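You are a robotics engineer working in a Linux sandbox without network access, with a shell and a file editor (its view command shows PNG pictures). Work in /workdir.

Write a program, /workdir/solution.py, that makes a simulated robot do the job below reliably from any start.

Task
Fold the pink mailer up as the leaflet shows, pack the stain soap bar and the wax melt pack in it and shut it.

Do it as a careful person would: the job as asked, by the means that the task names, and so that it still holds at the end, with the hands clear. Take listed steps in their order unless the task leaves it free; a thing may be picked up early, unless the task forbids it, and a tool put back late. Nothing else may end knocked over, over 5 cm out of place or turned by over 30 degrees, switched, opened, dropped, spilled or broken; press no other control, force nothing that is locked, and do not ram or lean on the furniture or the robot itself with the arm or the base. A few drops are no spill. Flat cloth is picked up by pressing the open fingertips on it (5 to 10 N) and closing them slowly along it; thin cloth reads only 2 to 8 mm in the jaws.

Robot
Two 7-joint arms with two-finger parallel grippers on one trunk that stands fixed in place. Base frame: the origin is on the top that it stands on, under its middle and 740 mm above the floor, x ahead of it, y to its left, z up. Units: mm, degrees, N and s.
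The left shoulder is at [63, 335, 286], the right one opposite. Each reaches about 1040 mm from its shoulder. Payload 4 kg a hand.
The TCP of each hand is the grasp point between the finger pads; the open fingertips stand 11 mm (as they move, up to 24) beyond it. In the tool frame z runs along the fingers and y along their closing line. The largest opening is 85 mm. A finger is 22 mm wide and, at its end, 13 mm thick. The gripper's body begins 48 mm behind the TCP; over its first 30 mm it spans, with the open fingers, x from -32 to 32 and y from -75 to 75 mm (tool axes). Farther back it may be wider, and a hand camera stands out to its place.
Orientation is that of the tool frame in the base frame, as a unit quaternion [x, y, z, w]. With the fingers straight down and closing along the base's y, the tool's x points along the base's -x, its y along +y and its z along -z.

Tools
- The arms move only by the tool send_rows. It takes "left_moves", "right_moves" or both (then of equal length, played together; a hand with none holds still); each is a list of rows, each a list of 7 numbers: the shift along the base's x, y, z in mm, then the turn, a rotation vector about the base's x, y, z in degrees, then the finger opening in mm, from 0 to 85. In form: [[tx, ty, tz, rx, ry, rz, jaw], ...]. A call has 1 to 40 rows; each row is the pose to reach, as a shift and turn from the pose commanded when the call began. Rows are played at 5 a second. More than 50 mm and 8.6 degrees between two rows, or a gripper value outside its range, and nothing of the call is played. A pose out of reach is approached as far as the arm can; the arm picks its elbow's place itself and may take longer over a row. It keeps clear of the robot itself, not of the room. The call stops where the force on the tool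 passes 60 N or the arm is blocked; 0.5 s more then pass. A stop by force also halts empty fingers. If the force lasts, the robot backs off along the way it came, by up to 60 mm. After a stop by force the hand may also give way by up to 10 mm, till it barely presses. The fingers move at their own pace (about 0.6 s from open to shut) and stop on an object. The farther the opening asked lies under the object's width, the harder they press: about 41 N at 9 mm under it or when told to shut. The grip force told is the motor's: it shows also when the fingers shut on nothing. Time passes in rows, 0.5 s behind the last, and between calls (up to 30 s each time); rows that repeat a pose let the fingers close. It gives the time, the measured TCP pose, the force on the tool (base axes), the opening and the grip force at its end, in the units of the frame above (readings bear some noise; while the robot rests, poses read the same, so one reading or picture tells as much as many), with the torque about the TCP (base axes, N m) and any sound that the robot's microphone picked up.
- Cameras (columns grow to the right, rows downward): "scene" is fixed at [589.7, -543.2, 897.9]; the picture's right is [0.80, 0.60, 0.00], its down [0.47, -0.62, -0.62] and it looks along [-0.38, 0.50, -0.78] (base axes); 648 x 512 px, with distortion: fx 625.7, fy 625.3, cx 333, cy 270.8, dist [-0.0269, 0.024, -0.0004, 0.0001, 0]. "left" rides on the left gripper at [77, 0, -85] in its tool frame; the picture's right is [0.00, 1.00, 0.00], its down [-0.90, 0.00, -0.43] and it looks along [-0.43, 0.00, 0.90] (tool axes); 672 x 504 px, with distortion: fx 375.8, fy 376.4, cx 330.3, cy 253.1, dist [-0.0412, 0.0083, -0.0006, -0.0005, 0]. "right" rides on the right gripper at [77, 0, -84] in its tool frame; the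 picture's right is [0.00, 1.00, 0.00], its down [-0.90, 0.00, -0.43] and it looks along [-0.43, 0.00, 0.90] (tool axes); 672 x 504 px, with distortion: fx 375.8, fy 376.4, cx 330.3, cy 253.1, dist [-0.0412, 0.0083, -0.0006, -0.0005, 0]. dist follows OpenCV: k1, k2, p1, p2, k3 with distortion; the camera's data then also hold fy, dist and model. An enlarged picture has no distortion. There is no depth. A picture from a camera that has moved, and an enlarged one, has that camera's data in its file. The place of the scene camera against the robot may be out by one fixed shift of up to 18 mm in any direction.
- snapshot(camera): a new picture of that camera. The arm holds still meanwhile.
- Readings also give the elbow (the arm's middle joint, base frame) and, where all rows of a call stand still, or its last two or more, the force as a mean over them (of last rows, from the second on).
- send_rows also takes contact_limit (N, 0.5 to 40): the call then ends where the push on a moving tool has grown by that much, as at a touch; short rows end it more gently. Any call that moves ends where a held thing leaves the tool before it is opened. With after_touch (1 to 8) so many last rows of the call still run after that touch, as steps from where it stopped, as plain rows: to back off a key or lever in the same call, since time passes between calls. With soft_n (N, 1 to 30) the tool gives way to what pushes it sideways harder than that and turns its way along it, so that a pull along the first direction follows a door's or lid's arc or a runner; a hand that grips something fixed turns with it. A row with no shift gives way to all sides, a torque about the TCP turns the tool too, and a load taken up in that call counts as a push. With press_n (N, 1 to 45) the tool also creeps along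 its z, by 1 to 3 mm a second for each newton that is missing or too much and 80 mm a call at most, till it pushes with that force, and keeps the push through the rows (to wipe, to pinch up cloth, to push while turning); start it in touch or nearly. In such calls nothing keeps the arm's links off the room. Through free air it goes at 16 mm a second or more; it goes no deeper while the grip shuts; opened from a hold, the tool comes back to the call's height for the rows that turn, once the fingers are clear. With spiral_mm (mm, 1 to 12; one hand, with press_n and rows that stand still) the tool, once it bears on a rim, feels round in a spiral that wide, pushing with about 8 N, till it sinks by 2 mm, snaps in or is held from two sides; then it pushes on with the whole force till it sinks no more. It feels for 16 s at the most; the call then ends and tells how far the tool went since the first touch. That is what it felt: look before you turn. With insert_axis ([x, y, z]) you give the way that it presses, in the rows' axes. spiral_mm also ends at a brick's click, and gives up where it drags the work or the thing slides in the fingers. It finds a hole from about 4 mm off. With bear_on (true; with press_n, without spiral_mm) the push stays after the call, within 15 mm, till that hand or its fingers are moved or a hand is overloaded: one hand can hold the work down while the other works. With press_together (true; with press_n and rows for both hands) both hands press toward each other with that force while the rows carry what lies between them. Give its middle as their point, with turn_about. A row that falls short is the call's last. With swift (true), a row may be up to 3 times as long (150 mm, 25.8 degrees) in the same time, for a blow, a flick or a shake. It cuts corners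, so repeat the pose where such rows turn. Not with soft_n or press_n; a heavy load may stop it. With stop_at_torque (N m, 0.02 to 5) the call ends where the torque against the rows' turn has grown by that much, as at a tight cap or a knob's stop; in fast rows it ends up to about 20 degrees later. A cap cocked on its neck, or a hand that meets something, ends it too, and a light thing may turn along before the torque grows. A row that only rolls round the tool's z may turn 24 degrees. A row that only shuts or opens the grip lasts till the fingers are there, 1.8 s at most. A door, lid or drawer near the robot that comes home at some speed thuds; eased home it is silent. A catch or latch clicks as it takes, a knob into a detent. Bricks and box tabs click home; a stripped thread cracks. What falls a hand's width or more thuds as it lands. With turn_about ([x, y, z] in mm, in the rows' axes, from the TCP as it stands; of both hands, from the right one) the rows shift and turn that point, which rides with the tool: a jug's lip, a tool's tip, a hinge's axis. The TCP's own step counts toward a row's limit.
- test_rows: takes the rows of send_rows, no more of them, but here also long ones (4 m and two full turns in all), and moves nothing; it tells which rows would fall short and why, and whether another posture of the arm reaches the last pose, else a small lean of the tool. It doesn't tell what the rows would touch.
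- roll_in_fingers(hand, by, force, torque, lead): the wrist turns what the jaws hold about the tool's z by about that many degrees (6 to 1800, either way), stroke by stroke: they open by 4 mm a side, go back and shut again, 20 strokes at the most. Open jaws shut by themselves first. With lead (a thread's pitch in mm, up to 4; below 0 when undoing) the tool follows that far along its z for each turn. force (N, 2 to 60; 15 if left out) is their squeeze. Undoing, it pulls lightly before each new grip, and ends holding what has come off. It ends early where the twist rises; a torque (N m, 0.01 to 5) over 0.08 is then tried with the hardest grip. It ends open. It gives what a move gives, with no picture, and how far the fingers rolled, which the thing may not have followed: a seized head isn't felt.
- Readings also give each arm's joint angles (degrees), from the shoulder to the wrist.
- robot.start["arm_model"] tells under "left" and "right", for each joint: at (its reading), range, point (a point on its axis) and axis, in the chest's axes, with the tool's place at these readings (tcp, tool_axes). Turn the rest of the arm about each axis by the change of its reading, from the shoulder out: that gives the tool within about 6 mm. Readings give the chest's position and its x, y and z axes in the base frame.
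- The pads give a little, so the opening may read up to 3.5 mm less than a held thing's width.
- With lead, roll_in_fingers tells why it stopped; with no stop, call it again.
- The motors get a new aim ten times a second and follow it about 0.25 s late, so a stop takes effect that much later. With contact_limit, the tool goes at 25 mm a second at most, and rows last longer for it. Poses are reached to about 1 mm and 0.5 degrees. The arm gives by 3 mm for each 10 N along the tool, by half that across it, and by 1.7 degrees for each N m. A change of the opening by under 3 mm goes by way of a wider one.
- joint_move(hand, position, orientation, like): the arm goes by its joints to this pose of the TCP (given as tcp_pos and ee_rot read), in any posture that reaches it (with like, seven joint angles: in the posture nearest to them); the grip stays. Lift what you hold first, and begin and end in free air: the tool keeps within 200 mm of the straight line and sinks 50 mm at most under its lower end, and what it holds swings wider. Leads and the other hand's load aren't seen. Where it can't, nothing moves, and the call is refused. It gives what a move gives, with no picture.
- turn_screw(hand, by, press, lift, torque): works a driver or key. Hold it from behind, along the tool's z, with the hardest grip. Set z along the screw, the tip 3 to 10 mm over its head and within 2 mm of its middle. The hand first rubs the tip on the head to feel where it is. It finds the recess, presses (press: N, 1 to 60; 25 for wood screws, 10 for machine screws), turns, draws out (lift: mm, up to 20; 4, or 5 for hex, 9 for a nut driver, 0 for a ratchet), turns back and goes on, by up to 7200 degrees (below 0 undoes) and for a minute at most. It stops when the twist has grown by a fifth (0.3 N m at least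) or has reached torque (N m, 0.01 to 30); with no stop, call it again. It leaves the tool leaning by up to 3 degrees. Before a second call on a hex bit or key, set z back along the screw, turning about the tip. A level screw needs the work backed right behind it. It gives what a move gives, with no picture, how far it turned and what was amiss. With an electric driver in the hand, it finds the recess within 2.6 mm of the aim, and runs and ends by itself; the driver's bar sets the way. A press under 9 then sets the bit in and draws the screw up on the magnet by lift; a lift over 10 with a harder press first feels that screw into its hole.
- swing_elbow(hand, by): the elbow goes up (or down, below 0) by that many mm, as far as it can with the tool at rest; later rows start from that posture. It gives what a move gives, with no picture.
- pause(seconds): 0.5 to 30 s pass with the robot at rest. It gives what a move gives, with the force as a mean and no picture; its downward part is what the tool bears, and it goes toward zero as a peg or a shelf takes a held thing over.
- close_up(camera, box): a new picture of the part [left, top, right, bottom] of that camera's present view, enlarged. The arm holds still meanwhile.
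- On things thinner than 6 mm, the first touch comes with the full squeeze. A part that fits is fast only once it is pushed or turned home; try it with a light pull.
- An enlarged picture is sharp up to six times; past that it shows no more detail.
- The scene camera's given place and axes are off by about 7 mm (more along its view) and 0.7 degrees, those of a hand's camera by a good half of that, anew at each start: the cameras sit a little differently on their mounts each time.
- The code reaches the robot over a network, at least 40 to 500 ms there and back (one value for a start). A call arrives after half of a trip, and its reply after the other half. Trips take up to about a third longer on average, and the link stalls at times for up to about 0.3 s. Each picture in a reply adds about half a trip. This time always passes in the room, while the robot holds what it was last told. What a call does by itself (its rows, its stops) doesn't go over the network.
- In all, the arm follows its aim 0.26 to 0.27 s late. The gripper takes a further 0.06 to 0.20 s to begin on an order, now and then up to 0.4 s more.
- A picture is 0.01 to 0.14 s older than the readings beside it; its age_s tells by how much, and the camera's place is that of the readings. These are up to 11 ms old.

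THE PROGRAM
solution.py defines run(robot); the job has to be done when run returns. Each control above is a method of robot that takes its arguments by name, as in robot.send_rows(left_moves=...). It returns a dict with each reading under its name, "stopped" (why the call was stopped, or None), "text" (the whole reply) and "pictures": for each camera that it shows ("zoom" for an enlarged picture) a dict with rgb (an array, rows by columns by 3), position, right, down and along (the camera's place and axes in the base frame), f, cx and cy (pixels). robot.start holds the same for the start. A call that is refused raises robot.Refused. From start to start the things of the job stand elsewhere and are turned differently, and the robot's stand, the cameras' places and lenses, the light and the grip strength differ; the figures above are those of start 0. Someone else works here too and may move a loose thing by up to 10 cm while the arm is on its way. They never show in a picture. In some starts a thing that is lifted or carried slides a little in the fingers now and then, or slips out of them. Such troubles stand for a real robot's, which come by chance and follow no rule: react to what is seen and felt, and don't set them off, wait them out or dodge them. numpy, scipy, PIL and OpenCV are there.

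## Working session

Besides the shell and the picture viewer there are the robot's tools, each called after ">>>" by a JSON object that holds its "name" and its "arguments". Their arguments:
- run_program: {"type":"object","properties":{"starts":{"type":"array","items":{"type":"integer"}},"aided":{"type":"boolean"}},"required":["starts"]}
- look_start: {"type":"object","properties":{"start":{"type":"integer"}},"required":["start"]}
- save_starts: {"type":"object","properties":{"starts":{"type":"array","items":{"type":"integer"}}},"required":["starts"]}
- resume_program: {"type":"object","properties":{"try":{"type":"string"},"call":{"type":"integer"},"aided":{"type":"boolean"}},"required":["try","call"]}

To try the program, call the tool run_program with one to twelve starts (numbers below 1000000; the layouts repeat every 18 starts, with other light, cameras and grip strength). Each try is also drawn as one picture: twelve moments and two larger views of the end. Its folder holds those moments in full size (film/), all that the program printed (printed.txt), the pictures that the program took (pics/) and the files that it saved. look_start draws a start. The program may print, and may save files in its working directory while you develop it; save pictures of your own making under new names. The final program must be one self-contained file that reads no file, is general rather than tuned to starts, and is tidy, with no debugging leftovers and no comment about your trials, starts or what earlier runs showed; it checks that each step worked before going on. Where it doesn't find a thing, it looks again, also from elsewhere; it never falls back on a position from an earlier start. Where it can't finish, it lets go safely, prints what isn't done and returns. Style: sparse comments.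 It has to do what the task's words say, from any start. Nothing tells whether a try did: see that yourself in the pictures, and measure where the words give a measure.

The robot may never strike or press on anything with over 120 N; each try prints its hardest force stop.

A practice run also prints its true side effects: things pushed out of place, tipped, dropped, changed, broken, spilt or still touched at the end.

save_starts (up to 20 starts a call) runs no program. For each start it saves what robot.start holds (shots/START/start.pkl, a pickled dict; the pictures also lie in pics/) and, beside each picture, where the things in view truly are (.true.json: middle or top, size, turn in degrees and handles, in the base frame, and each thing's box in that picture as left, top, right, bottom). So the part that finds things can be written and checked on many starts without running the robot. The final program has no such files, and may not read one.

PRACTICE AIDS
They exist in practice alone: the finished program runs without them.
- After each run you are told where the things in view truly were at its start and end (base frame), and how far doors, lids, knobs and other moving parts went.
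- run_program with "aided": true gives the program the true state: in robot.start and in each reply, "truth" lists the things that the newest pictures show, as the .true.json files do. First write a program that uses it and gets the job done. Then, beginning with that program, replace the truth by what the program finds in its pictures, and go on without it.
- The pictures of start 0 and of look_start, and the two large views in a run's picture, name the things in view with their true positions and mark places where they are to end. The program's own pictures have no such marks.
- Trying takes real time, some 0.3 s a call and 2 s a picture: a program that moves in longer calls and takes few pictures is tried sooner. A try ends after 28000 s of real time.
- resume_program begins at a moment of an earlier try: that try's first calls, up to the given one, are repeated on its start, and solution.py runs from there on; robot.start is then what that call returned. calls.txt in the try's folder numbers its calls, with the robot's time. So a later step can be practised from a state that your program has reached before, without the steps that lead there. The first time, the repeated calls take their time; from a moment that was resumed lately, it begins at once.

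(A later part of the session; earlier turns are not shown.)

```bash
cd /workdir && cat src/e_job.py
```

```text
# ---------------------------------------------------------------- the job

IN_FRONT = np.array([300, 0, 90])
AROUND = [(560, 330), (80, 520), (120, 150), (380, 680)]
GOOD_DOUBT = np.r_[10, 10, 12, 0, 0, 0, 0]


def apart(a, b):
    """How far two places differ, a degree counting as three mm."""
    difference = (np.asarray(a) - b)[..., :3]
    return norm(difference[..., :2]) + 3 * np.abs(wrap(difference[..., 2]))


class Job:
    def __init__(self, robot):
        self.arms, self.eyes = Arms(robot), Eyes()
        self.mailer = Thing("pink mailer", "pink", mailer_panels(), 3)
        self.goods = [block("stain soap bar", "green", 85, 50, 19), block("wax melt pack", "purple", 90, 50, 20)]
        self.planner = Planner(self.arms, [self.mailer, *self.goods])
        self.hands = left, right = [Hand(name, self.planner) for name in HANDS]
        left.other, right.other = right, left
        self.stations, self.swept, self.carrier, self.packed = {}, NOTHING, None, []
        self.begun, self.creased = set(), set()
        self.front_plans, self.traction, self.shunned, self.unpinched = [], 0.7, NOTHING, 0

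    # ------------------------------------------------------------ looking

    def picture(self, camera):
        shot = self.arms.call("snapshot", camera=camera)["pictures"][camera]
        return Picture(camera, shot, joined(STAND, *map(self.arms.body, HANDS)))

    def watch(self, hands, spot, height=300, roll=None):
        """Takes the best placed of these hands to where its camera looks down on this spot."""
        def wish(x, y, z, heading, turned):
            miss = vec(x, y) - (0.35 * z - 45)[:, None] * vec(cos(heading), sin(heading)) - spot[:2]
            return norm(miss) ** 2 / 40 + (z - height) ** 2 / 8 + (0 if roll is None else (turned - roll) ** 2 / 5)

        alone, standing = len(hands) > 1, self.planner.standing()
        goals = [(*self.planner.free_pose(h, wish, standing if alone else joined(standing, self.arms.body(OTHER[h]))), h) for h in hands]
        goal, _, hand = min(goals, key=lambda option: option[1])
        self.planner.travel(hand, goal, goal[0][2], alone=alone)

    def survey(self):
        """Maps the room, finds the three things, and finds from the flat mailer how the cameras sit."""
        def scan(hand):
            pictures.append(self.picture(hand))
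            p, R, jaw = self.arms.aim[hand]
            steps = [(p + shift * R[:, 1], R, jaw) for shift in (50, -50)]
            self.arms.go({hand: [max(steps, key=lambda pose: self.planner.spare(hand, pose, self.arms.body(OTHER[hand])))]}, rest=1)
            clouds.append((stereo(pictures[-1], self.picture(hand)), pictures[-1].position))

        clouds, visited = [(NOTHING[0], UP)], joined(*map(self.arms.body, HANDS))
        self.planner.room = Room(clouds, visited)
        for spots in ([None, *AROUND[:2]], AROUND[::-1]):
            pictures = []
            for spot in spots:
                for hand in HANDS:
                    if spot:
                        self.watch([hand], np.array(spot) * [1, SIGN[hand]], 320)
                    scan(hand)
                pictures.append(self.picture("scene"))
                self.planner.room = Room(clouds, visited)
            self.eyes.spot(self.mailer, pictures)
            middle = self.mailer.frame.world(vec(0, 50, 0))
            for hand in sorted(HANDS, key=lambda h: SIGN[h] * middle[1]):
                waiting = self.arms.aim[hand]
                for roll in (100, 0, -100):
                    self.watch([hand], middle, 290, roll * SIGN[hand])
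                    scan(hand)
                self.planner.travel(hand, waiting, 290)
            self.eyes.spot(self.mailer, pictures)
            if self.eyes.refine(self.mailer, pictures, np.r_[20, 20, 5, 0 * self.mailer.state[3:]], True)[0] > 0.8:
                break
        else:
            raise Failed("the pink mailer was not found")
        for good in self.goods:
            if not self.find(good, pictures):
                self.seek(good)
        self.planner.room = Room(clouds, visited, joined(*[thing.balls() for thing in self.planner.things]))

    def find(self, good, pictures, nearby=False):
        if nearby:
            self.eyes.match(good, pictures, GOOD_DOUBT)
        else:
            self.eyes.spot(good, pictures)
        share, doubt = self.eyes.refine(good, [picture for picture in pictures if self.eyes.shows(picture, good)], GOOD_DOUBT)
        return share > 0.5 and doubt[:2].max() < 4

    def seek(self, good):
        """Looks for a good from above where it was last, and then all around."""
        for spot in [good.state[:2].copy(), *[np.array([x, s * y]) for x, y in AROUND for s in (1, -1)]]:
            self.watch(HANDS, spot, 240)
            pictures = [self.picture(camera) for camera in CAMERAS]
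            if any(self.find(good, some) for some in (pictures, pictures[:1], pictures[1:2])):
                return
        raise Failed(f"the {good.name} was not found")

    def look(self, folds=()):
        """Finds the mailer again. folds are the angles that the last step should have left."""
        mailer, folds = self.mailer, dict(folds)
        before, expected = mailer.state, mailer.per_panel(folds, mailer.state)
        springy = {panel: 3 for panel in ("front", "back", "lid", "flap", "left wing", "right wing") if mailer[panel]}
        doubt = mailer.per_panel({**springy, **dict.fromkeys(folds, 12)}, np.r_[8, 8, 3, 0 * before[3:]])
        folded, moved = np.r_[1.5, 1.5, 0.5, np.maximum(1.5 * doubt, 7 * (before != 0))[3:]], np.r_[40, 40, 10, doubt[3:]]
        for attempt in range(4):
            too_near = [hand.name for hand in self.hands if hand.hold and attempt % 2]
            pictures, fits = [self.picture(camera) for camera in CAMERAS if camera not in too_near], []
            for spreads in ([doubt], [folded], [moved, doubt]):
                mailer.state = expected
                for spread in spreads:
                    self.eyes.match(mailer, pictures, spread, before)
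                fits.append((*self.eyes.refine(mailer, pictures, np.maximum(doubt, spread)), mailer.state))
                if fits[-1][0] > 0.85:
                    break
            share, left, mailer.state = max(fits, key=lambda fit: fit[0])
            if share > 0.74 - 0.04 * attempt and left[:2].max() < 2:
                return pictures
            free = [hand for hand in self.hands if not hand.hold and self.arms.state[hand.name + "_grasp_force"] < 5 and hand.pose[0][2] > 80]
            if attempt and free:
                self.watch([free[attempt % len(free)].name], mailer.frame.origin, 280)
        raise Failed("the pink mailer was not recognised")

    # ------------------------------------------------------------ placing the mailer

    def card(self, *shapes):
        flat = 0 * self.mailer.state
        return thinned((np.array([self.mailer.outline(self.mailer.per_panel(shape, flat)) for shape in shapes]), np.array(5.0)), 28)

    def loose_goods(self):
        return joined(NOTHING, *[good.balls() for good in self.goods if good not in self.packed])

    def roles(self, places, step):
        """The cost of a step at these places with either hand leading."""
        return np.array([sum(self.planner.strain(places, hand if leading else OTHER[hand], poses, hold) for leading, poses, hold in STAGES[step])
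                         for hand in HANDS])

    def leader(self, step, place=None):
        return self.hands[self.roles([self.mailer.state[:3] if place is None else place], step).argmin()]

    def station_cost(self, name):
        steps, shapes, rests = STATIONS[name]
        card = self.card(*shapes)
        return lambda places: self.planner.crowding(places, card, rests) + sum(self.roles(places, step).min(0) for step in steps)

    def plan_front(self, tolerable=500):
        """Where and with which hand the front wall is lifted, the finger's poses at its edge, and the other hand's hold."""
        def place_cost(places):
            frames = Frame(*columns(places))
            pinches = [planner.spare(hand, frames.place(stacked([front_pinch(heading)(d, 6, jaw) for d, jaw in ((14, 70), (0, 0))]), SIGN[hand])).min(-1)
                       for hand, heading in product(HANDS, (0, 180))]
            way = np.max([planner.crowding(here + (places - here) * share, blank, rests) for share in (0.3, 0.6, 1)], 0)
            way_out = gap((frames.world(wall[0]) + vec([[0], [60], [120]], 0, 0)[:, None], wall[1]), STAND).min(0)
            return (squeeze(np.max(pinches, 0)) + planner.crowding(places, wall, rests) + squeeze(way_out)
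                    + 3 * np.maximum(way - planner.crowding([here], blank, rests), 0) + 0.8 * apart(places, here))

        def hands_cost(hand, points):
            heading, u, hold_u, hold_heading, *lean = points[:, 3:].T
            frames, at = Frame(*points[:, :3].T), front_edge(u, heading)
            first, last = (frames.place(at(*spot), hand.side) for spot in ((70, 0), (-16, 26)))
            hold = frames.place(tip(hold_u, 25, 3, hold_heading, lean), -hand.side)
            spares = [planner.spare(hand.name, first), planner.spare(hand.name, last), *[planner.spare(hand.other.name, raised(hold, up)) for up in (0, 60)]]
            return (squeeze(np.array(spares)).sum(0) + 3 * squeeze(between(arm_balls(hand.name, last), arm_balls(hand.other.name, hold)), 12)
                    + 10 * squeeze(20 - np.abs(np.abs(u) - 50), 0) + (u + hold_u) ** 2 / 60 + norm(vec(*lean)) ** 2 / 8
                    + squeeze(planner.room.support(first[0]), 10) / 10)

        planner, here, rests = self.planner, self.mailer.state[:3], [(0, 25)]
        blank, wall = self.card({}), self.card({"front": 60}, {"front": 110})
        wall = tuple(part[wall[0][:, 2] > 10] for part in wall)
        options = grid((-90, 90), (-40, 40), [0], (80, -100), (-12, 12), [12])
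        for shifts, earlier in (([0], []), (range(-300, 301, 50), self.front_plans)):
            places = here + grid(shifts, shifts, shifts) * [1, 1, 0.35]
            starts = earlier + [[*place, *option] for place in places[place_cost(places).argsort()[:150]] for option in options]
            spread = np.r_[np.array([25, 25, 8]) * (len(shifts) > 1), 0, 15, 20, 35, 6, 5]
            plans = [(*search(lambda x: place_cost(x[:, :3]) + hands_cost(hand, x), starts, spread, 14), hand) for hand in self.hands]
            (*place, heading, u, hold_u, hold_heading, lean_u, lean_v), least, hand = min(plans, key=lambda plan: plan[1])
            if least < tolerable:
                break
        self.front_plans = [plan[0] for plan in plans]
        return np.array(place), hand, front_edge(u, heading), tip(hold_u, 25, 3, hold_heading, (lean_u, lean_v))

    def plan_carry(self, start, goal, shape, avoid):
        """The cost, the hand, the heading of its pinch on the front wall, and the mailer's way from place to place."""
        plans, wanted = [], self.carrier or (self.leader("back", goal), 180)
        for hand, heading in [wanted, *[option for option in product(self.hands, (180, 0)) if option != wanted]]:
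            at = front_pinch(heading)
            path, cost = self.planner.slide(hand.name, at(0, 6, 0), start, goal, self.card({**shape, "front": 90}), avoid)
            if self.carrier != (hand, heading):
                cost += squeeze(self.planner.spare(hand.name, Frame(*start).place(at(14, 12, 70), hand.side)))
            plans.append((cost + 200 * bool(plans), hand, heading, path))
            if plans[0][0] < 300:
                break
        return min(plans, key=lambda plan: plan[0])

    def plan(self):
        """Chooses the stations, and notes what the card and the hands will sweep on the way."""
        def best_place(near, *names, shunned=()):
            def cost(places):
                return sum(costs[name](places) for name in names) + 0.7 * apart(places, near) + sum(squeeze(apart(places, p), 120) for p in shunned)

            return search(cost, np.r_[grid(range(230, 480, 35), range(-400, 401, 40), range(20, 170, 18)), [near]], (20, 25, 8), 14, 40, 5)[0]

        costs = {name: self.station_cost(name) for name in STATIONS}
        start, bench, tilts, bodies = self.plan_front()[0], IN_FRONT, {}, [self.mailer.balls()]
        for names in (["walls", "ears", "sides"], ["bend", "shut"]):
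            shared = best_place(bench, *names)
            for name in names:
                self.stations[name] = shared if costs[name]([shared]) < 100 else best_place(shared, name)
            bench = self.stations["sides"]
        while len(tilts) < 3 and min(tilts.values(), default=np.inf) > 2000:
            place = best_place(bench, "tilt", shunned=tilts)
            tilts[tuple(place)] = costs["tilt"]([place])[0] + self.plan_carry(start, place, {}, NOTHING)[0]
        self.stations["tilt"] = np.array(min(tilts, key=tilts.get))
        for (name, (steps, shapes, _)), shape in zip(STATIONS.items(), ({}, {"back": 55}, {"back": 72}, {"back": 72}, TRAY, TRAY)):
            _, hand, heading, path = self.plan_carry(start, self.stations[name], shape, NOTHING)
            frames, start, card = Frame(*columns(path)), self.stations[name], self.card(shape)
            bodies += [(frames.world(card[0]), card[1]), hand_balls(frames.place(front_pinch(heading)(14, 6, 70), hand.side))]
            poses = stacked([pose for step in steps for _, poses, hold in STAGES[step] for pose in (*poses, hold)])
            bodies += [hand_balls(Frame(*start).place(poses, side)) for side in (1, -1)]
        self.swept = joined(*map(thinned, bodies))

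    def plan_drag(self, path):
        """For each hand the spot of the flat mailer that it presses on along this path, leaning away where its shoulder is near."""
        spots = np.r_[grid((-60, 0, 60), range(-60, 241, 60)), grid((-180, -120, 120, 180), [0]), grid((-105, 105), (90, 190))]
        u, v, heading = np.array([[*spot, heading] for spot in spots for heading in range(0, 360, 45)]).T
        frames, costs, grips = Frame(*columns(path)), [], []
        for hand in HANDS:
            away = vec(u, v) - Frame(*path[len(path) // 2]).local(SHOULDER[hand])[:2]
            lean = np.clip((350 - norm(away)) / 5.4, 0, 22)
            grips.append(tip(u, v, 3, heading, away.T * lean / norm(away)))
            poses = frames.place(grips[-1])
            costs.append((squeeze(self.planner.spare(hand, poses, self.shunned), 32) + squeeze(self.planner.room.support(poses[0]))).max(0)
                         + lean + np.abs(wrap(path[0, 2] + heading - bearing(self.arms.aim[hand][1][:, 0]))) / 10)
        costs = costs[0][:, None] + costs[1] + squeeze(norm(vec(u, v)[:, None] - vec(u, v)), 230) / 20
        pairs = np.unravel_index(costs.ravel().argsort()[:2500], costs.shape)
        arms = [arm_balls(hand, Frame(*columns(path[::7])).place((p[k], R[k], 0))) for hand, (p, R, _), k in zip(HANDS, grips, pairs)]
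        best = (costs[pairs] + squeeze(between(*arms), 35).max(0)).argmin()
        return {hand: (p[k[best]], R[k[best]], 0) for hand, (p, R, _), k in zip(HANDS, grips, pairs)}
< truncated lines 238-290 >
...ame(*place).place(front_pinch(heading)(0, 6, 0), hand.side)[0] - self.arms.pose(hand.name)[0]))
        require(not trouble and hand.pinches(), "the mailer was lost on its way")
        self.look()

    # ------------------------------------------------------------ moving the goods

    def grasp_costs(self, places, grips, avoid):
        poses = opened(Frame(*columns(places)).place(grips), 78)
        return np.array([squeeze(self.planner.spare(hand, poses, avoid)) + squeeze(self.planner.spare(hand, raised(poses, 55), avoid))
                         + norm(poses[0] - SHOULDER[hand]) / 5 for hand in HANDS])

    def plan_grasp(self, good, box=None):
        """The cost, the hand, its grip in the good's frame and its lean; with the box's state, for a grip that can be lowered into it."""
        way, lean, aside = grid((0, 180), *((range(-30, 36, 5), (-8, 0, 8)) if box is None else (range(10, 26, 5), [0]))).T
        grips = tip(0, 0, 9 + np.abs(aside) / 3, way, (lean * cos(way), aside), 50)
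        avoid = joined(self.planner.standing(good, self.mailer), self.mailer.balls(box))
        costs = self.grasp_costs(good.state[:3], grips, tuple(part[avoid[0][:, 2] > 8] for part in avoid)) + (lean - 18) ** 2 / 10 + aside ** 2
        h, k = np.unravel_index(costs.argmin(), costs.shape)
        return costs[h, k], self.hands[h], (grips[0][k], grips[1][k], 0), lean[k]

    def pick(self, good, packing):
        for _ in range(3):
            _, hand, grip, lean = self.plan_grasp(good, self.mailer.state if packing else None)
            planned, above = good.state.copy(), opened(raised(good.frame.place(grip), 55), 78)
            self.planner.travel(hand.name, above, 90, alone=True)
            if not self.find(good, [self.picture(hand.name)], nearby=True):
                good.state = planned
                self.seek(good)
            elif apart(good.state, planned) < 40:
                break
        else:
            raise Failed(f"the {good.name} did not stay in its place")
        pose = hand.mailer.frame.seen_from(opened(good.frame.place(grip), 78), hand.side)
        hand.move(raised(pose, 40))
        hand.move(pose, step=5, contact_limit=10)
        hand.grip(0)
        hand.move(raised(hand.aim, 35), carrying=True)
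        require(hand.carries(), f"the {good.name} was not caught")
        return hand, grip, lean

    def park(self, good):
        """Sets a good down out of the way, where it can be picked up for packing."""
        def cost(places):
            down = self.grasp_costs(places, stacked([grip]), standing)[HANDS.index(hand.name), :, 0]
            up = self.grasp_costs(places, later, joined(others, tray)).min((0, 2))
            near = gap((vec(*places.T[:2], 10)[:, None], np.array([50.0])), joined(self.swept, others))
            return down + up + 2 * squeeze(near, 45) + self.planner.crowding(places, shape, [(45, 45), (-45, -45), (45, -45), (-45, 45)]) + norm(places[:, :2] - good.state[:2]) / 4

        hand, grip, _ = self.pick(good, False)
        standing, others = self.planner.standing(good), self.planner.standing(good, self.mailer)
        tray, shape = self.mailer.balls(self.finished_tray()), good.balls(np.r_[0, 0, 0, good.state[3:]])
        later = tip(0, 0, 9, np.array([0, 180]), (np.array([18, -18]), 0), 50)
        place = search(cost, grid(range(0, 600, 50), range(-700, 701, 50), range(0, 360, 60)), (30, 30, 25))[0]
        pose = Frame(*place).place(grip)
        self.planner.travel(hand.name, raised(pose, 30), 50, good, alone=True)
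        good.state[:3] = place
        self.set_down(hand, hand.mailer.frame.seen_from(raised(pose, -1), hand.side), 75, 55)
        require(self.find(good, [self.picture(hand.name), self.picture("scene")], nearby=True), f"the {good.name} was lost")

    def set_down(self, hand, pose, jaw, then_up):
        require(hand.carries(), "a good slid out of the fingers")
        hand.move(raised(pose, 26), carrying=True)
        self.arms.go({hand.name: [hand.world(pose)]}, step=5, rest=1, carrying=True, contact_limit=12)
        hand.grip(jaw)
        hand.move(raised(hand.aim, then_up))

    def finished_tray(self):
        return self.mailer.per_panel(TRAY, np.r_[self.stations["bend"], 0 * self.mailer.state[3:]])

    def clear(self, good):
        if gap(good.balls(), self.swept) < 8 or self.plan_grasp(good, self.finished_tray())[0] > 500:
            self.park(good)

    def inside(self, good):
        u, v, _ = self.mailer.frame.local(good.frame.origin)
        return abs(u) < 80 and abs(v) < 50

    def pack(self, good):
        if self.inside(good):
            return
        if self.plan_grasp(good, self.mailer.state)[0] > 700:
            self.park(good)
        hand, _, lean = self.pick(good, True)
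        side = -np.sign(self.mailer.frame.local(self.packed[0].frame.origin)[0]) * hand.side if self.packed else 1
        hand.travel(in_slot(side, 105, lean), 100, load=good, alone=True)
        good.state[:3] = *hand.world(in_slot(side, 14, 0))[0][:2], self.mailer.state[2] + 90
        self.look()
        hand.move(in_slot(side, 105, lean), carrying=True)
        self.set_down(hand, in_slot(side, 14, lean), 57, 100)
        require(self.find(good, self.look(), nearby=True) and self.inside(good), f"the {good.name} is not in the mailer")

    # ------------------------------------------------------------ the leaflet's steps

    def raise_front(self):
        for tolerable in (500, *range(150, 800, 40)):
            place, hand, at, hold = self.plan_front(tolerable)
            if apart(place, self.mailer.state[:3]) > 1:
                self.drag(place)
                continue
            hand.other.travel(raised(hold, 60), 120, alone=True)
            hand.travel(at(90, 80), 120)
            self.look()
            if apart(place, self.mailer.state[:3]) < 25:
                place = self.mailer.state[:3].copy()
                hand.other.bear(hold, 35, 0, (0, -8))
                self.look()
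                if apart(place, self.mailer.state[:3]) < 20:
                    break
                hand.other.lift(90)
        else:
            raise Failed("the mailer could not be put where its front wall is in reach")
        if self.mailer["front"] < 12:
            lift_edge(hand, at, 62, 0, (16, 19))
        push_over(hand, at, 62, 16)
        hand.other.lift(90)

    def raise_back(self):
        for _ in range(2):
            self.bring("tilt")
            self.take(self.leader("back"), 180)
        tilt_floor(self.carrier[0])

    def hold_strip(self, hand):
        """This hand holds its side's strip down; the other lets go and looks on."""
        if self.carrier and self.carrier[0] is hand:
            self.hold_strip(hand.other)
        if not hand.hold:
            hand.bear(STRIP_HOLD, 38, 120)
            self.release()
            if hand.other.hold:
                hand.other.lift()
            hand.other.travel(LOOKOUT, 100)
            self.look()

    def square_walls(self):
        self.bring("walls")
        hand = self.leader("walls")
        self.hold_strip(hand.other)
        if self.mailer["back"] < 66:
            overbend_back(hand)
        overbend_front(hand)
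        hand.travel(LOOKOUT, 100)

    def turn_ears(self, hand):
        self.bring("ears")
        self.hold_strip(hand.other)
        fold_ears(hand)
        hand.travel(LOOKOUT, 100)

    def crease(self, hand, folds=()):
        """Creases this hand's side, which may lie half raised if it was begun before."""
        hand.travel(LOOKOUT, 100)
        self.look({**dict(folds), **{f"{hand.name} {panel}": 15 for panel in ("outer", "top", "inner") if hand in self.begun}})
        self.begun.add(hand)
        self.arms.heard = ""
        crease_side(hand)
        self.creased.add(hand)

    def first_side(self, hand):
        if hand not in self.creased:
            self.bring("sides")
            if self.carrier:
                self.hold_strip(self.carrier[0].other)
            hand.other.bear(FLOOR_HOLD, 35, pull=(-6, 0))
            if hand.hold:
                hand.lift()
            self.crease(hand)
            hand.other.lift(90)
            self.look({f"{hand.name} outer": 45, f"{hand.name} top": 45, f"{hand.name} inner": 8})
            clamp_walls(hand.other)
            self.look({"front": 88, "back": 88})
            free_side(hand)
        else:
            hand.travel(tip(215, 0, 135, -90, (20, -5), 55), 135)
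            clamp_walls(hand.other)
        self.lock_side(hand)
        hand.other.lift(50)
        hand.other.travel(LOOKOUT, 100)

    def second_side(self, hand):
        if hand not in self.creased:
            hand.other.bear(WALL_HOLD, 32, 85)
            flatten_ears(hand)
            hand.other.bear(INNER_HOLD, 35, 85, (-6, 0))
            self.crease(hand, {f"{hand.name} {wall} ear": 90 for wall in ("front", "back")})
            free_side(hand)
        else:
            hand.travel(tip(215, 0, 135, -90, (20, -5), 55), 135)
        hand.other.bear(WALL_HOLD, 25, 85)
        self.lock_side(hand)
        self.end_holds(60)
        for each in self.hands:
            each.travel(LOOKOUT, 100)

    def lock_side(self, hand):
        if self.mailer[hand.name + " outer"] < 80:
            self.look({f"{hand.name} outer": 45, f"{hand.name} top": 28, f"{hand.name} inner": 22})
            self.arms.heard = ""
        roll_side(hand)
        self.look({f"{hand.name} {panel}": TRAY[panel.split()[-1]] for panel in ("outer", "top", "inner", "front ear", "back ear")})
        require(self.mailer[hand.name + " outer"] > 80, "a side sprang open")
        hand.bear(SEAT_HOLD, 36, 85)
        require("click" in self.arms.heard, "the tabs of a side did not click home")

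    def square_front(self):
        """A pinch sets the front wall upright, where the locked sides then hold it."""
        self.bring("bend")
        if not self.carrier:
            self.take(*self.plan_carry(self.mailer.state[:3], self.stations["bend"], TRAY, self.loose_goods())[1:3])
        self.release()

    def place_tray(self, station):
        self.bring(station)
        self.release()

    def hold_corner(self, hand):
        if not hand.hold:
            if hand.other.hold:
                hand.other.lift(50)
            hand.other.travel(raised(LOOKOUT, 60), 100, alone=True)
            hand.bear(CORNER_HOLD, 25)
            self.look()

    def bend_wing(self, hand):
        self.hold_corner(hand.other)
        fold_wing(hand)
        hand.move(raised(LOOKOUT, 80))

    def bend_flap(self, hand):
        self.hold_corner(hand.other)
        fold_flap(hand)
        hand.other.lift(50)
        hand.other.move(tip(170, -45, 120, -90, (8, -20)))

    def shut(self):
        tuck_wings(self.hands)
        self.look({"lid": 52, "wing": 88})
        tuck_flap(self.leader("tuck"))
        for hand in self.hands:
            hand.travel(raised(LOOKOUT, 40), 160)
        self.arms.call("pause", seconds=3)

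    # ------------------------------------------------------------ the whole

    def let_go(self):
        """Opens the fingers where they hold something and draws both hands up."""
        self.carrier = None
        for hand in HANDS:
            p, R, jaw = self.arms.pose(hand)
            if jaw > 40 and self.arms.state[hand + "_grasp_force"] > 5 and self.planner.room.support(p) > 30:
                self.arms.go({hand: [(p * [1, 1, 0] + 20 * UP, R, 0)]}, step=5, carrying=True, contact_limit=8)
                p, R, jaw = self.arms.pose(hand)
            jaw = min(jaw + 20, 85) if jaw > 1.5 else 0
            self.arms.go({hand: [(p, R, jaw)]}, rest=1)
            back = p - 40 * R[:, 2], R, jaw
            self.planner.go({hand: [reachable(hand, pose) for pose in (back, raised(back, max(120 - back[0][2], 0)))]}, step=15)
            self.arms.aim[hand] = opened(self.arms.pose(hand), jaw)
        for hand in self.hands:
            hand.hold, hand.strain = None, np.zeros(3)

    def fold(self, step, folds, slack, *args):
        """Repeats a step till its panels stand within slack of these angles."""
        for _ in range(3):
            try:
                step(*args)
                self.look(folds)
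                if all(self.mailer[panel] > angle - slack for panel, angle in folds.items()):
                    return
                trouble = Failed("the card sprang back")
            except Failed as failure:
                trouble = failure
                self.let_go()
                self.look({panel: (self.mailer[panel] + angle) / 2 for panel, angle in folds.items()})
        raise trouble

    def handle(self, step, good):
        for tries_left in (3, 2, 1, 0):
            try:
                return step(good)
            except Failed:
                if not tries_left:
                    raise
                self.let_go()
                self.look()
                self.seek(good)

    def steps(self):
        """Does the job, and names each part before it begins."""
        yield "finding the things"
        self.survey()
        self.plan()
        yield "making room for the mailer"
        for good in self.goods:
            self.handle(self.clear, good)
        yield "raising the front and the back wall"
        self.fold(self.raise_front, {"front": 52}, 16)
        self.fold(self.raise_back, {"back": 55}, 17)
        self.fold(self.square_walls, {"front": 75, "back": 75}, 11)
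        yield "turning the ears in"
        first = self.leader("walls")
        for hand in (first, first.other):
            self.fold(self.turn_ears, {f"{hand.name} {wall} ear": 68 for wall in ("front", "back")}, 22, hand)
        yield "rolling the side walls"
        first = self.leader("sides", self.stations["sides"])
        for step, hand in ((self.first_side, first), (self.second_side, first.other)):
            self.fold(step, {f"{hand.name} outer": 90, "front": 86, "back": 86}, 22, hand)
        self.fold(self.square_front, {}, 0)
        yield "packing the goods"
        for good in self.goods:
            self.handle(self.pack, good)
            self.packed.append(good)
            self.planner.things.remove(good)
        yield "folding the wings and the tuck flap"
        self.fold(self.place_tray, {}, 0, "bend")
        last = self.leader("flap")
        for hand in (last.other, last):
            self.fold(self.bend_wing, {f"{hand.name} wing": 51}, 20, hand)
        self.fold(self.bend_flap, {"flap": 47, "lid": 7}, 20, last)
        yield "shutting the lid"
        self.fold(self.place_tray, {}, 0, "shut")
        self.fold(self.shut, {"lid": 90, "flap": 88, "back": 90}, 8)


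def run(robot):
    job, part = Job(robot), None
    try:
        for part in job.steps():
            print(part)
        print("The mailer is packed and shut.")
    except Exception as trouble:
        print(f"Not done from {part} on: {trouble}.")
        with suppress(Failed, robot.Refused):
            job.let_go()
```

```bash
cd /workdir && cat src/d_fold.py
```

```text
# ---------------------------------------------------------------- folding

LID_HINGE = np.array([0, 60, 63.5])
FLAP_HINGE = LID_HINGE + 115 * UP
LOOKOUT = tip(190, -25, 120, -90, (8, -10))
STRIP_HOLD = tip(182, 0, 3, -90, (8, -6))
FLOOR_HOLD = tip(45, -2, 3, -90, (12, -8))
INNER_HOLD = tip(40, 5, 3, -90, (2, -22))
BACK_HOLD = tip(55, 95, 3, 100, (12, 22))
BACK_CLEAR = tip(110, 120, 40, 100, (12, 22))
WALL_HOLD = tip(95, 0, 68, -90, (6, -25))
SEAT_HOLD = tip(91, 0, 68, -90, (6, -25))
CORNER_HOLD = tip(95, -35, 68, -90, (8, -30))


class Hand:
    """One hand at the mailer. Its poses are in the mailer's frame, with u counted toward the hand's own side."""

    def __init__(self, name, planner):
        self.name, self.side, self.planner, self.arms, self.mailer = name, SIGN[name], planner, planner.arms, planner.mailer
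        self.other, self.hold, self.strain = None, None, np.zeros(3)

    def world(self, pose):
        return reachable(self.name, self.mailer.frame.place(pose, self.side))

    @property
    def aim(self):
        return self.mailer.frame.seen_from(self.arms.aim[self.name], self.side)

    @property
    def pose(self):
        return self.mailer.frame.seen_from(self.arms.pose(self.name), self.side)

    @property
    def force(self):
        return self.arms.force(self.name) @ self.mailer.frame.axes * [self.side, 1, 1]

    def move(self, *poses, **options):
        trouble = self.planner.go({self.name: [self.world(p) for p in poses]}, **options)
        require(not trouble, f"the {self.name} hand was stopped ({trouble})")

    def travel(self, pose, height, **options):
        self.planner.travel(self.name, self.world(pose), height, **options)

    def grip(self, jaw):
        self.move(opened(self.aim, jaw), rest=1)

    def pinches(self):
        return 1.5 < self.pose[2] < 7

    def carries(self):
        return 43 < self.pose[2] < 57

    def bear(self, pose, force, height=100, pull=(0, 0)):
        """Comes down on the card at this pose and keeps pressing, and pulling along it by that many newtons."""
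        press = dict(rest=2, press_n=force, bear_on=True, insert_axis=[0, 0, -1])
        if self.hold is pose:
            return
        if self.hold:
            self.lift()
        self.travel(raised(pose, 12), height)
        self.planner.raise_elbow(self.name)
        self.hold = pose
        self.move(raised(pose, -force / 4), step=7, rest=1)
        require(self.force[2] > 5, f"the {self.name} hand missed what it was to hold down")
        self.move(self.aim, **press)
        missing = np.array(pull) + self.force[:2]
        if norm(missing) > 3:
            p, R, jaw = self.aim
            self.strain = np.array([*np.clip(0.75 * missing, -8, 8), 0])
            self.move((p + self.strain, R, jaw), step=3, **press)

    def lift(self, by=30):
        """Ends a hold and takes the hand's aim from where it then rests."""
        p, R, jaw = self.aim
        slack, self.strain, self.hold = (p - self.strain, R, jaw), np.zeros(3), None
        self.move(slack, raised(slack, 12), raised(slack, 14 + by), step=20, rest=1)
        self.arms.aim[self.name] = opened(self.arms.pose(self.name), jaw)


def table_poses(rows):
    return [tip(u, v, z, heading, lean) for u, v, z, heading, *lean in rows]


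def lift_edge(hand, at, length, height, pushes):
    """Lifts a flat flap by pushing on its edge. at(d, z) puts the finger's face d out from its crease."""
    def arc(*steps):
        return [at((length - overlap * share) * cos(a), (length - overlap * share) * sin(a)) for a, share in steps]

    outward = at(1, 0)[0] - at(0, 0)[0]
    for wanted in pushes:
        hand.travel(raised(at(length + 9, 0), 14), height)
        hand.move(at(length + 9, -3), at(length - 6, -3), step=6, rest=2)
        give, push = (hand.pose[0] - hand.aim[0]) @ outward, hand.force @ outward
        require(push > 2.5 and give < 14, "the finger did not meet the edge of the card")
        length += give - 6
        overlap = np.clip(wanted * give / push, 4, 17)
        hand.move(at(length - 0.7 * overlap, -3), *arc((0, 0.7), (3, 0.75), (8, 0.88), (14, 1), (22, 1)), step=6, rest=1)
        if hand.force @ outward > 2.5:
            break
        height = 30
    else:
        raise Failed("the finger slid off the edge of the card")
    hand.move(*arc((32, 0.95), (44, 0.8), (56, 0.55)), step=14)
    hand.move(at(length - 10, length), at(length + 6, length))


def push_over(hand, at, length, past):
    """Gets under a lifted flap and bends it past upright."""
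    hand.travel(at(length + 6, 2), length)
    stroke = ((length - 8, 2), (length - 14, 10), (38, 24), (28, 34), (18, 31), (4, 28), (-past, 26))
    hand.move(*[at(d, z) for d, z in stroke], step=10, rest=1)
    hand.move(at(47, 40), at(47, 90))


def pinch_wall(hand, at, height, alone=False):
    """Shuts the fingers on a half raised wall so that it comes upright. at(d, z, jaw) puts them d out from its crease."""
    hand.travel(at(14, 12, 70), height, alone=alone)
    hand.move(*[at(jaw / 5, 6 + jaw / 12, jaw) for jaw in (58, 46, 34, 22, 12, 6, 0)], rest=2)
    require(hand.pinches(), "a raised wall was not caught")


def front_edge(u, heading):
    return lambda d, z: tip(u, -59 - d, z, heading, shift=(0, 11))


def front_pinch(heading, above=4):
    return lambda d, z, jaw: tip(30, -59 - d, z + above, heading, jaw=jaw)


def tilted(grip, a):
    """The grip on the front wall when the floor is swung up by this angle about the back crease."""
    r = np.interp(a, [80, 93], [118, 113])
    pose = swung(grip, np.array([0, -59, 1.5]), [-np.interp(a, [95, 150], [0, 32]), 0, 0])
    return pose[0] + [0, 118 - r * cos(a), r * sin(a)], *pose[1:]


def tilt_floor(hand):
    """Creases the back wall: the other hand pins it while the floor is swung up by the pinched front wall."""
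    def card(a):
        centres, radii = hand.mailer.balls(hand.mailer.per_panel({"front": 90, "back": a}, 0 * hand.mailer.state))
        return hand.mailer.frame.world(swung((centres, np.eye(3), 0), np.array([0, 59, 1.5]), [-a, 0, 0])[0]), radii

    grip = hand.aim
    hand.other.bear(BACK_HOLD, 22, 60)
    hand.move(*[tilted(grip, a) for a in (*range(8, 81, 8), 87, 93)])
    hand.other.lift(8)
    hand.other.move(BACK_CLEAR)
    swept = joined(*[joined(card(a), arm_balls(hand.name, hand.world(tilted(grip, a)))) for a in range(0, 141, 20)])
    hand.planner.make_way(hand.other.name, swept, card(93), 60)
    hand.move(*[tilted(grip, a) for a in (*range(100, 141, 5), 133, 126, 118, 110, 102, 94, 86, *range(78, 0, -8), 0)])


def overbend_back(hand):
    """Pushes the standing lid forward and the back wall far over, so that it rests upright."""
    def at(u, v, z, lean=0):
        return tip(u, v, z, -90, (0, lean))

    angle = min(hand.mailer["back"], 90)
    edge = 59 + 234 * cos(angle), 234 * sin(angle)
    hand.travel(at(65, edge[0] + 30, edge[1] + 25), 270)
    hand.move(at(65, edge[0] + 30, edge[1] - 22))
    hand.move(*[at(a, 70 + 234 * cos(b), 234 * sin(b) - 28) for a, b in np.linspace((65, angle), (40, 92), 5)],
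              at(20, -15, 180, 18), at(20, -15, 110, 20), step=15)
    hand.move(at(20, 12, 45, 20), step=15)
    hand.move(at(20, 16, 31, 20), step=8, rest=1)
    hand.move(at(20, 12, 45, 20), at(20, -15, 110, 20), at(20, 0, 180, 18), at(20, 70, 200, 10), at(40, 100, 225), at(40, 100, 260))


def overbend_front(hand):
    at = front_edge(-20, -90)
    hand.travel(at(60, 20), 280)
    hand.move(at(48, 22), at(29, 38), at(3, 46), *[at(50 * cos(a), 3 + 50 * sin(a)) for a in (105, 120, 135, 150, 160)], step=12, rest=1)
    hand.move(*[at(50 * cos(a), 3 + 50 * sin(a)) for a in (135, 110, 85)], at(16, 90))


def fold_ears(hand):
    hand.travel(tip(180, 20, 90, 0, (24, -16)), 90)
    hand.move(*table_poses([(178, 60, 50, 0, 31, -23), (168, 95, 16, 0, 35, -24), (148, 92, 16, 0, 35, -24)]))
    hand.move(*table_poses([(148, 52, 15, -15, 30, -22), (130, 33, 15, -65, 27, -22), (109, 20, 15, -90, 24, -21),
                            (89, 17, 14, -90, 10, -21), (76, 20, 13, -90, 2, -22)]), step=12, rest=1)
    hand.move(tip(66, -8, 14, -90, (2, -16)), step=7)
    hand.move(*table_poses([(66, -12, 85, -90, 2, -16), (146, -116, 85, -90, 12, -6), (144, -112, 14, -90, 14, -10)]))
    hand.move(*table_poses([(143, -88, 14, -90, 17, -19), (140, -60, 14, -90, 20, -24), (130, -36, 14, -90, 25, -17), (110, -20, 14, -95, 24, -10),
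                            (90, -17, 13, -115, 14, -4), (75, -22, 13, -130, 5, 4)]), step=12, rest=1)
    hand.move(tip(68, 6, 14, -110, (4, -12)), step=7)
    hand.move(*table_poses([(68, -8, 85, -90, 4, -16), (150, -30, 90, -90, 10, -10)]))


def flatten_ears(hand):
    """Presses both ears against their walls, so that they rest square."""
    sweep = ((146, 25), (108, 25), (85, 22), (68, 26), (56, 35), (52, 44.5))
    hand.travel(tip(146, 25, 32, -90, (8, -24)), 100)
    for way, lean in ((1, -24), (-1, 0)):
        path = [tip(u, way * v, 32, -90, (8, lean)) for u, v in sweep]
        hand.move(*path, step=10, rest=1)
        hand.move(*path[-2::-1], step=16)
    hand.move(tip(170, -20, 90))


def clamp_walls(hand):
    """Presses on both ears and draws them together, which holds the front and the back wall upright."""
    def at(z, jaw, v=0):
        return tip(105, v, z, 0, (10, 0), jaw)

    hand.travel(at(95, 85, -20), 95)
    hand.move(at(84, 85))
    hand.move(at(72, 85), *[at(z, jaw) for z, jaw in zip(np.linspace(69, 53, 9), range(80, 35, -5))], step=5, rest=1)


def side_arc(radius, rise, angles, lean=0, jaw=0):
    return [tip(98 + radius * cos(a), 0, rise + radius * sin(a), lean=(lean, 0), jaw=jaw) for a in angles]


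def crease_side(hand):
    """Breaks the three creases of a side one by one; it ends half raised in the fingers."""
    def at(d, z):
        return tip(168 + d, 0, z, 180, (0, -3), shift=(-11, 0))

    outer = hand.mailer[hand.name + " outer"]
    if outer < 9:
        if hand.mailer[hand.name + " inner"] < 12:
            lift_edge(hand, at, 60, 100, (13, 16))
        push_over(hand, at, 60, 6)
    pinch_wall(hand, lambda d, z, jaw: tip(98 + 70 * cos(outer) + d, 0, 70 * sin(outer) + z, jaw=jaw), 80 + outer)
    hand.move(*side_arc(70, 6, [a for a in (10, 20, 30, 45, 60, 75, 90) if a > outer]), *side_arc(74, 2, [72], 18), step=10)
    hand.grip(10)
    hand.move(*side_arc(60.5, 2, [72], 18, 10), step=5)
    hand.grip(0)
    hand.move(*side_arc(61, 2, [60], 10), *side_arc(62, 2, (45, 30, 20, 10, 4)), step=8)
    hand.move(tip(159.5, 0, 6, lean=(-14, 0)), tip(157.5, 0, 6, lean=(-28, 0)), step=3, rest=2)
    hand.move(tip(161, 0, 6, lean=(-14, 0)), tip(162, 0, 7), step=5)
    require(hand.pinches(), "a side slid out of the fingers")
    hand.move(*side_arc(64, 2, (12, 20, 35, 48, 56)), step=8)


def free_side(hand):
    hand.move(*side_arc(66, 3, (68, 80, 90)), step=8)
    hand.move(tip(98, 0, 70, jaw=25), rest=1)
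    hand.move(tip(104, 0, 100, jaw=35), tip(110, 0, 145, jaw=35), tip(215, 0, 135, -90, (20, -5), 55))


def roll_side(hand):
    """Rolls a creased side over the ears between the open fingers and draws its tabs into their slots."""
    def outer_finger(u, z, jaw, lean=0):
        return tip(u, 0, z, -90, (lean, -lean / 4), jaw, (jaw / 2, 0))

    hand.move(outer_finger(240, 120, 55, 20), outer_finger(235, 44, 55, 35))
    hand.move(*[outer_finger(u, z, 55, 35) for u, z in ((170, 42), (137, 42), (124, 49), (111, 54), (101, 55))], step=12)
    hand.move(*[outer_finger(100.5, *row) for row in ((55, 50, 20), (55, 48, 10), (52, 46), (42, 42), (30, 37), (20, 35), (17, 33))], step=6)
    hand.move(tip(88, 0, 17, jaw=24), tip(91, 0, 17, jaw=12), tip(94, 0, 17), step=2, rest=3)
    for z in (7, 2, -2, -6):
        if "click" not in hand.arms.heard and hand.force[2] < 39:
            hand.move(tip(min(hand.aim[0][0] + 0.4 * max(hand.force[0], 0), 98), 0, z), step=3, rest=2)
    hand.move(tip(94, 0, 8, jaw=26), rest=1)
    hand.move(tip(94, 0, 85, jaw=26))


def wing_grip(wing, jaw=0, back=0):
    pose = tip(122, 60, 141 + back, 0, (15, 0))
    return opened(swung(swung(pose, np.array([87.5, 60, 0]), [0, 0, -wing]), LID_HINGE, [4, 0, 0]), jaw)


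def fold_wing(hand):
    hand.travel(wing_grip(0, 50, 35), 200)
    hand.move(wing_grip(0, 50))
    hand.grip(0)
    require(hand.pinches(), "a wing of the lid was not caught")
    hand.move(*map(wing_grip, range(8, 105, 8)), rest=1)
    hand.move(*map(wing_grip, range(96, 63, -8)))
    hand.grip(24)
    hand.move(wing_grip(64, 24, 45))


def flap_grip(lid, flap, jaw=0, back=0):
    pose = tip(45, 60, 208 + back, 0, (15, 0))
    return opened(swung(swung(pose, FLAP_HINGE, [flap, 0, 0]), LID_HINGE, [lid, 0, 0]), jaw)


def fold_flap(hand):
    hand.travel(flap_grip(4, 0, 70, 45), 250)
    hand.move(flap_grip(4, 0, 70))
    hand.grip(0)
    require(hand.pinches(), "the tuck flap was not caught")
    hand.move(*[flap_grip(4 - 29 * t, 95 * t) for t in np.linspace(0, 1, 10)[1:]], rest=1)
    hand.move(*[flap_grip(-25 + 52 * t, 95 - 48 * t) for t in np.linspace(0, 1, 7)[1:]], rest=1)
    hand.grip(30)
    hand.move(flap_grip(22, 44, 30, 45))
    hand.travel(tip(190, 0, 200, -125, (30, -8)), 200)


def corner_hold(lid, u, along, back=0):
    """Open fingers across the crease between lid and wing."""
    point = LID_HINGE + turn([lid, 0, 0]) @ [u, back - 4, along]
    return swung(tip(*point, -125, (40, 0), 50), point, [6 + lid / 2, 0, 0])


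def ridge_hold(lid, flap, back=0):
    """Open fingers across the crease between lid and tuck flap."""
    half, reach = 90 - flap / 2, 42 - (flap - 56) * 0.177
    jaw, depth = 2 * (reach * sin(half) + 1.5 * cos(half)), reach * cos(half) - 1.5 * sin(half) + 1
    pose = tip(12 + back * 0.4, 60, 179.5 - depth + back, 0, (22, 0), jaw)
    return swung(swung(pose, FLAP_HINGE, [-half, 0, 0]), LID_HINGE, [lid, 0, 0])


def together(hands, poses, **options):
    trouble = hands[0].planner.go({hand.name: [hand.world(p) for p in poses] for hand in hands}, **options)
    require(not trouble, f"the hands were stopped ({trouble})")


def tuck_wings(hands):
    """Both hands press the wings in and tip the lid till the wings are between the side walls."""
    for hand in hands:
        hand.travel(corner_hold(12, 170, 90, 15), 140)
    together(hands, [corner_hold(12, 115, 86, 16)])
    together(hands, [corner_hold(11, 92, 86, 8), corner_hold(11, 72, 85, 2)]
             + [corner_hold(lid, 71, 87 - lid / 10) for lid in (16, 22, 28, 34, 39, 44, 49, 54)] + [corner_hold(54, 86, 80)], step=8)


def tuck_flap(hand):
    """This hand curls the flap in behind the front wall; the other backs the box up and then presses the lid down."""
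    def on_lid(v, z):
        return tip(58, v, z, 90, (10, 5))

    def behind(u, v, z):
        return tip(u, v, z, 90, (0, 8), 85)

    other = hand.other
    hand.move(corner_hold(54, 100, 82, 22), corner_hold(54, 140, 86, 50))
    hand.travel(ridge_hold(50, 56, 35), 200)
    hand.move(ridge_hold(50, 56), step=8)
    other.move(corner_hold(54, 100, 82, 22), corner_hold(54, 160, 86, 60))
    other.travel(behind(40, 85, 110), 150)
    other.move(behind(22, 85, 46), behind(20, 73, 44))
    for angles in ((62, 70, 78, 86), (94, 102, 110, 118)):
        hand.move(*[ridge_hold(50, flap) for flap in angles], rest=2)
    hand.move(*[ridge_hold(lid, 118) for lid in (52, 55, 58, 61, 64, 66)], rest=1)
    other.move(behind(22, 80, 105), on_lid(50, 112), on_lid(10, 112), rest=1)
    other.move(on_lid(10, 90), step=6)
    hand.move(opened(ridge_hold(66, 118, 10), 45), opened(ridge_hold(66, 118, 55), 45))
    other.move(on_lid(6, 75), on_lid(5, 60), step=4, rest=2)
    other.lift(60)


def in_slot(side, z, lean, jaw=0):
    """Fingers that hold a pack over one half of the floor, the knuckles leaning clear of the side wall."""
    return opened(tip(31 * side, 2, z, -90, (-7 * side, -lean), 50), jaw)


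# The stages of each step: whether its leading hand works, the poses that stretch that arm most, and where the other hand is meanwhile.
EAR_POSES = table_poses([(180, 20, 90, 0, 24, -16), (168, 95, 16, 0, 35, -24), (148, 52, 15, -15, 30, -22), (130, 33, 15, -65, 27, -22),
                         (144, -112, 14, -90, 14, -10), (143, -88, 14, -90, 17, -19), (140, -60, 14, -90, 20, -24), (75, -22, 13, -130, 5, 4)])
CREASE_POSES = table_poses([(248, 0, 0, 180, 0, -3), (173, 0, 26, 180, 0, -3), (158, 0, 6, -90, -28, 0), (161, 0, 6, -90, 0, 0), (98, 0, 76, -90, 0, 0)])
ROLL_POSES = table_poses([(215, 0, 135, -90, 20, -5), (212, 0, 60, -90, 35, -9), (140, 0, 60, -90, 35, -9), (77, 0, 70, -90, 35, -9), (94, 0, 7, -90, 0, 0)])
WING_POSES = [LOOKOUT, in_slot(1, 14, 18), wing_grip(0, 50, 35), *map(wing_grip, range(0, 106, 21))]
CORNER_POSES = [LOOKOUT, corner_hold(12, 170, 90, 15), corner_hold(11, 72, 85), corner_hold(54, 71, 80), corner_hold(54, 160, 86, 60)]
STAGES = {
    "back": [(True, [tilted(front_pinch(180)(0, 6, 0), a) for a in (0, 48, 93)], BACK_HOLD),
             (True, [tilted(front_pinch(180)(0, 6, 0), a) for a in (93, 116, 140)], tip(260, 120, 150, 100)), (False, [BACK_CLEAR], tip(30, 53, 126, 180))],
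    "walls": [(True, table_poses([(20, 16, 31, -90, 0, 20), (65, 223, 170, -90, 0, 0), (65, 223, 246, -90, 0, 0), (20, -15, 180, -90, 0, 18),
                                  (-20, -130, 20, -90, 0, 0)]), STRIP_HOLD)],
    "ears": [(leading, [*EAR_POSES, LOOKOUT], STRIP_HOLD) for leading in (True, False)],
    "sides": [(True, CREASE_POSES, FLOOR_HOLD), (True, ROLL_POSES, tip(105, 0, 55, 0, (10, 0))),
              (False, CREASE_POSES, INNER_HOLD), (False, [*ROLL_POSES, tip(52, 45, 32, -90, (8, -24))], WALL_HOLD)],
    "wings": [(leading, WING_POSES, CORNER_HOLD) for leading in (True, False)],
    "flap": [(True, [flap_grip(4, 0, 70, 45), flap_grip(4, 0), flap_grip(-25, 95), flap_grip(27, 47), flap_grip(22, 44, 30, 45)], CORNER_HOLD)],
    "corners": [(leading, CORNER_POSES, corner_hold(30, 71, 84)) for leading in (True, False)],
    "tuck": [(True, [ridge_hold(50, 56, 35), ridge_hold(50, 118)], tip(20, 73, 44, 90, (0, 8), 85)),
             (True, [ridge_hold(66, 118), ridge_hold(66, 118, 55)], tip(58, 10, 90, 90, (10, 5))),
             (False, [tip(40, 85, 126, 90, (0, 8), 85)], ridge_hold(50, 56)),
             (False, [tip(22, 80, 105, 90, (0, 8), 85), tip(58, 50, 112, 90, (10, 5)), tip(58, 10, 112, 90, (10, 5))], ridge_hold(66, 118))]}

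# The places that the mailer is brought to: the steps done there, its shapes there, and the points that must be over the table.
TRAY = {"front": 86, "back": 86, "ear": 90, "outer": 90, "top": 92, "inner": 88}
STATIONS = {"tilt": (["back"], [{"front": 90, "back": a} for a in (0, 10, 20, 35, 55)], [(60, 20), (-60, 20)]),
            "walls": (["walls"], [{"front": 90, "back": 55}, {"front": 55, "back": 90}], [(200, -10), (-200, -10)]),
            "ears": (["ears"], [{"front": 75, "back": 72}], [(200, -10), (-200, -10)]),
            "sides": (["sides"], [{"front": 75, "back": 72}], [(230, -10), (-230, -10)]),
            "bend": (["wings", "flap"], [TRAY], [(95, -35), (-95, -35)]),
            "shut": (["corners", "tuck"], [TRAY], [(95, -35), (-95, -35)])}
```

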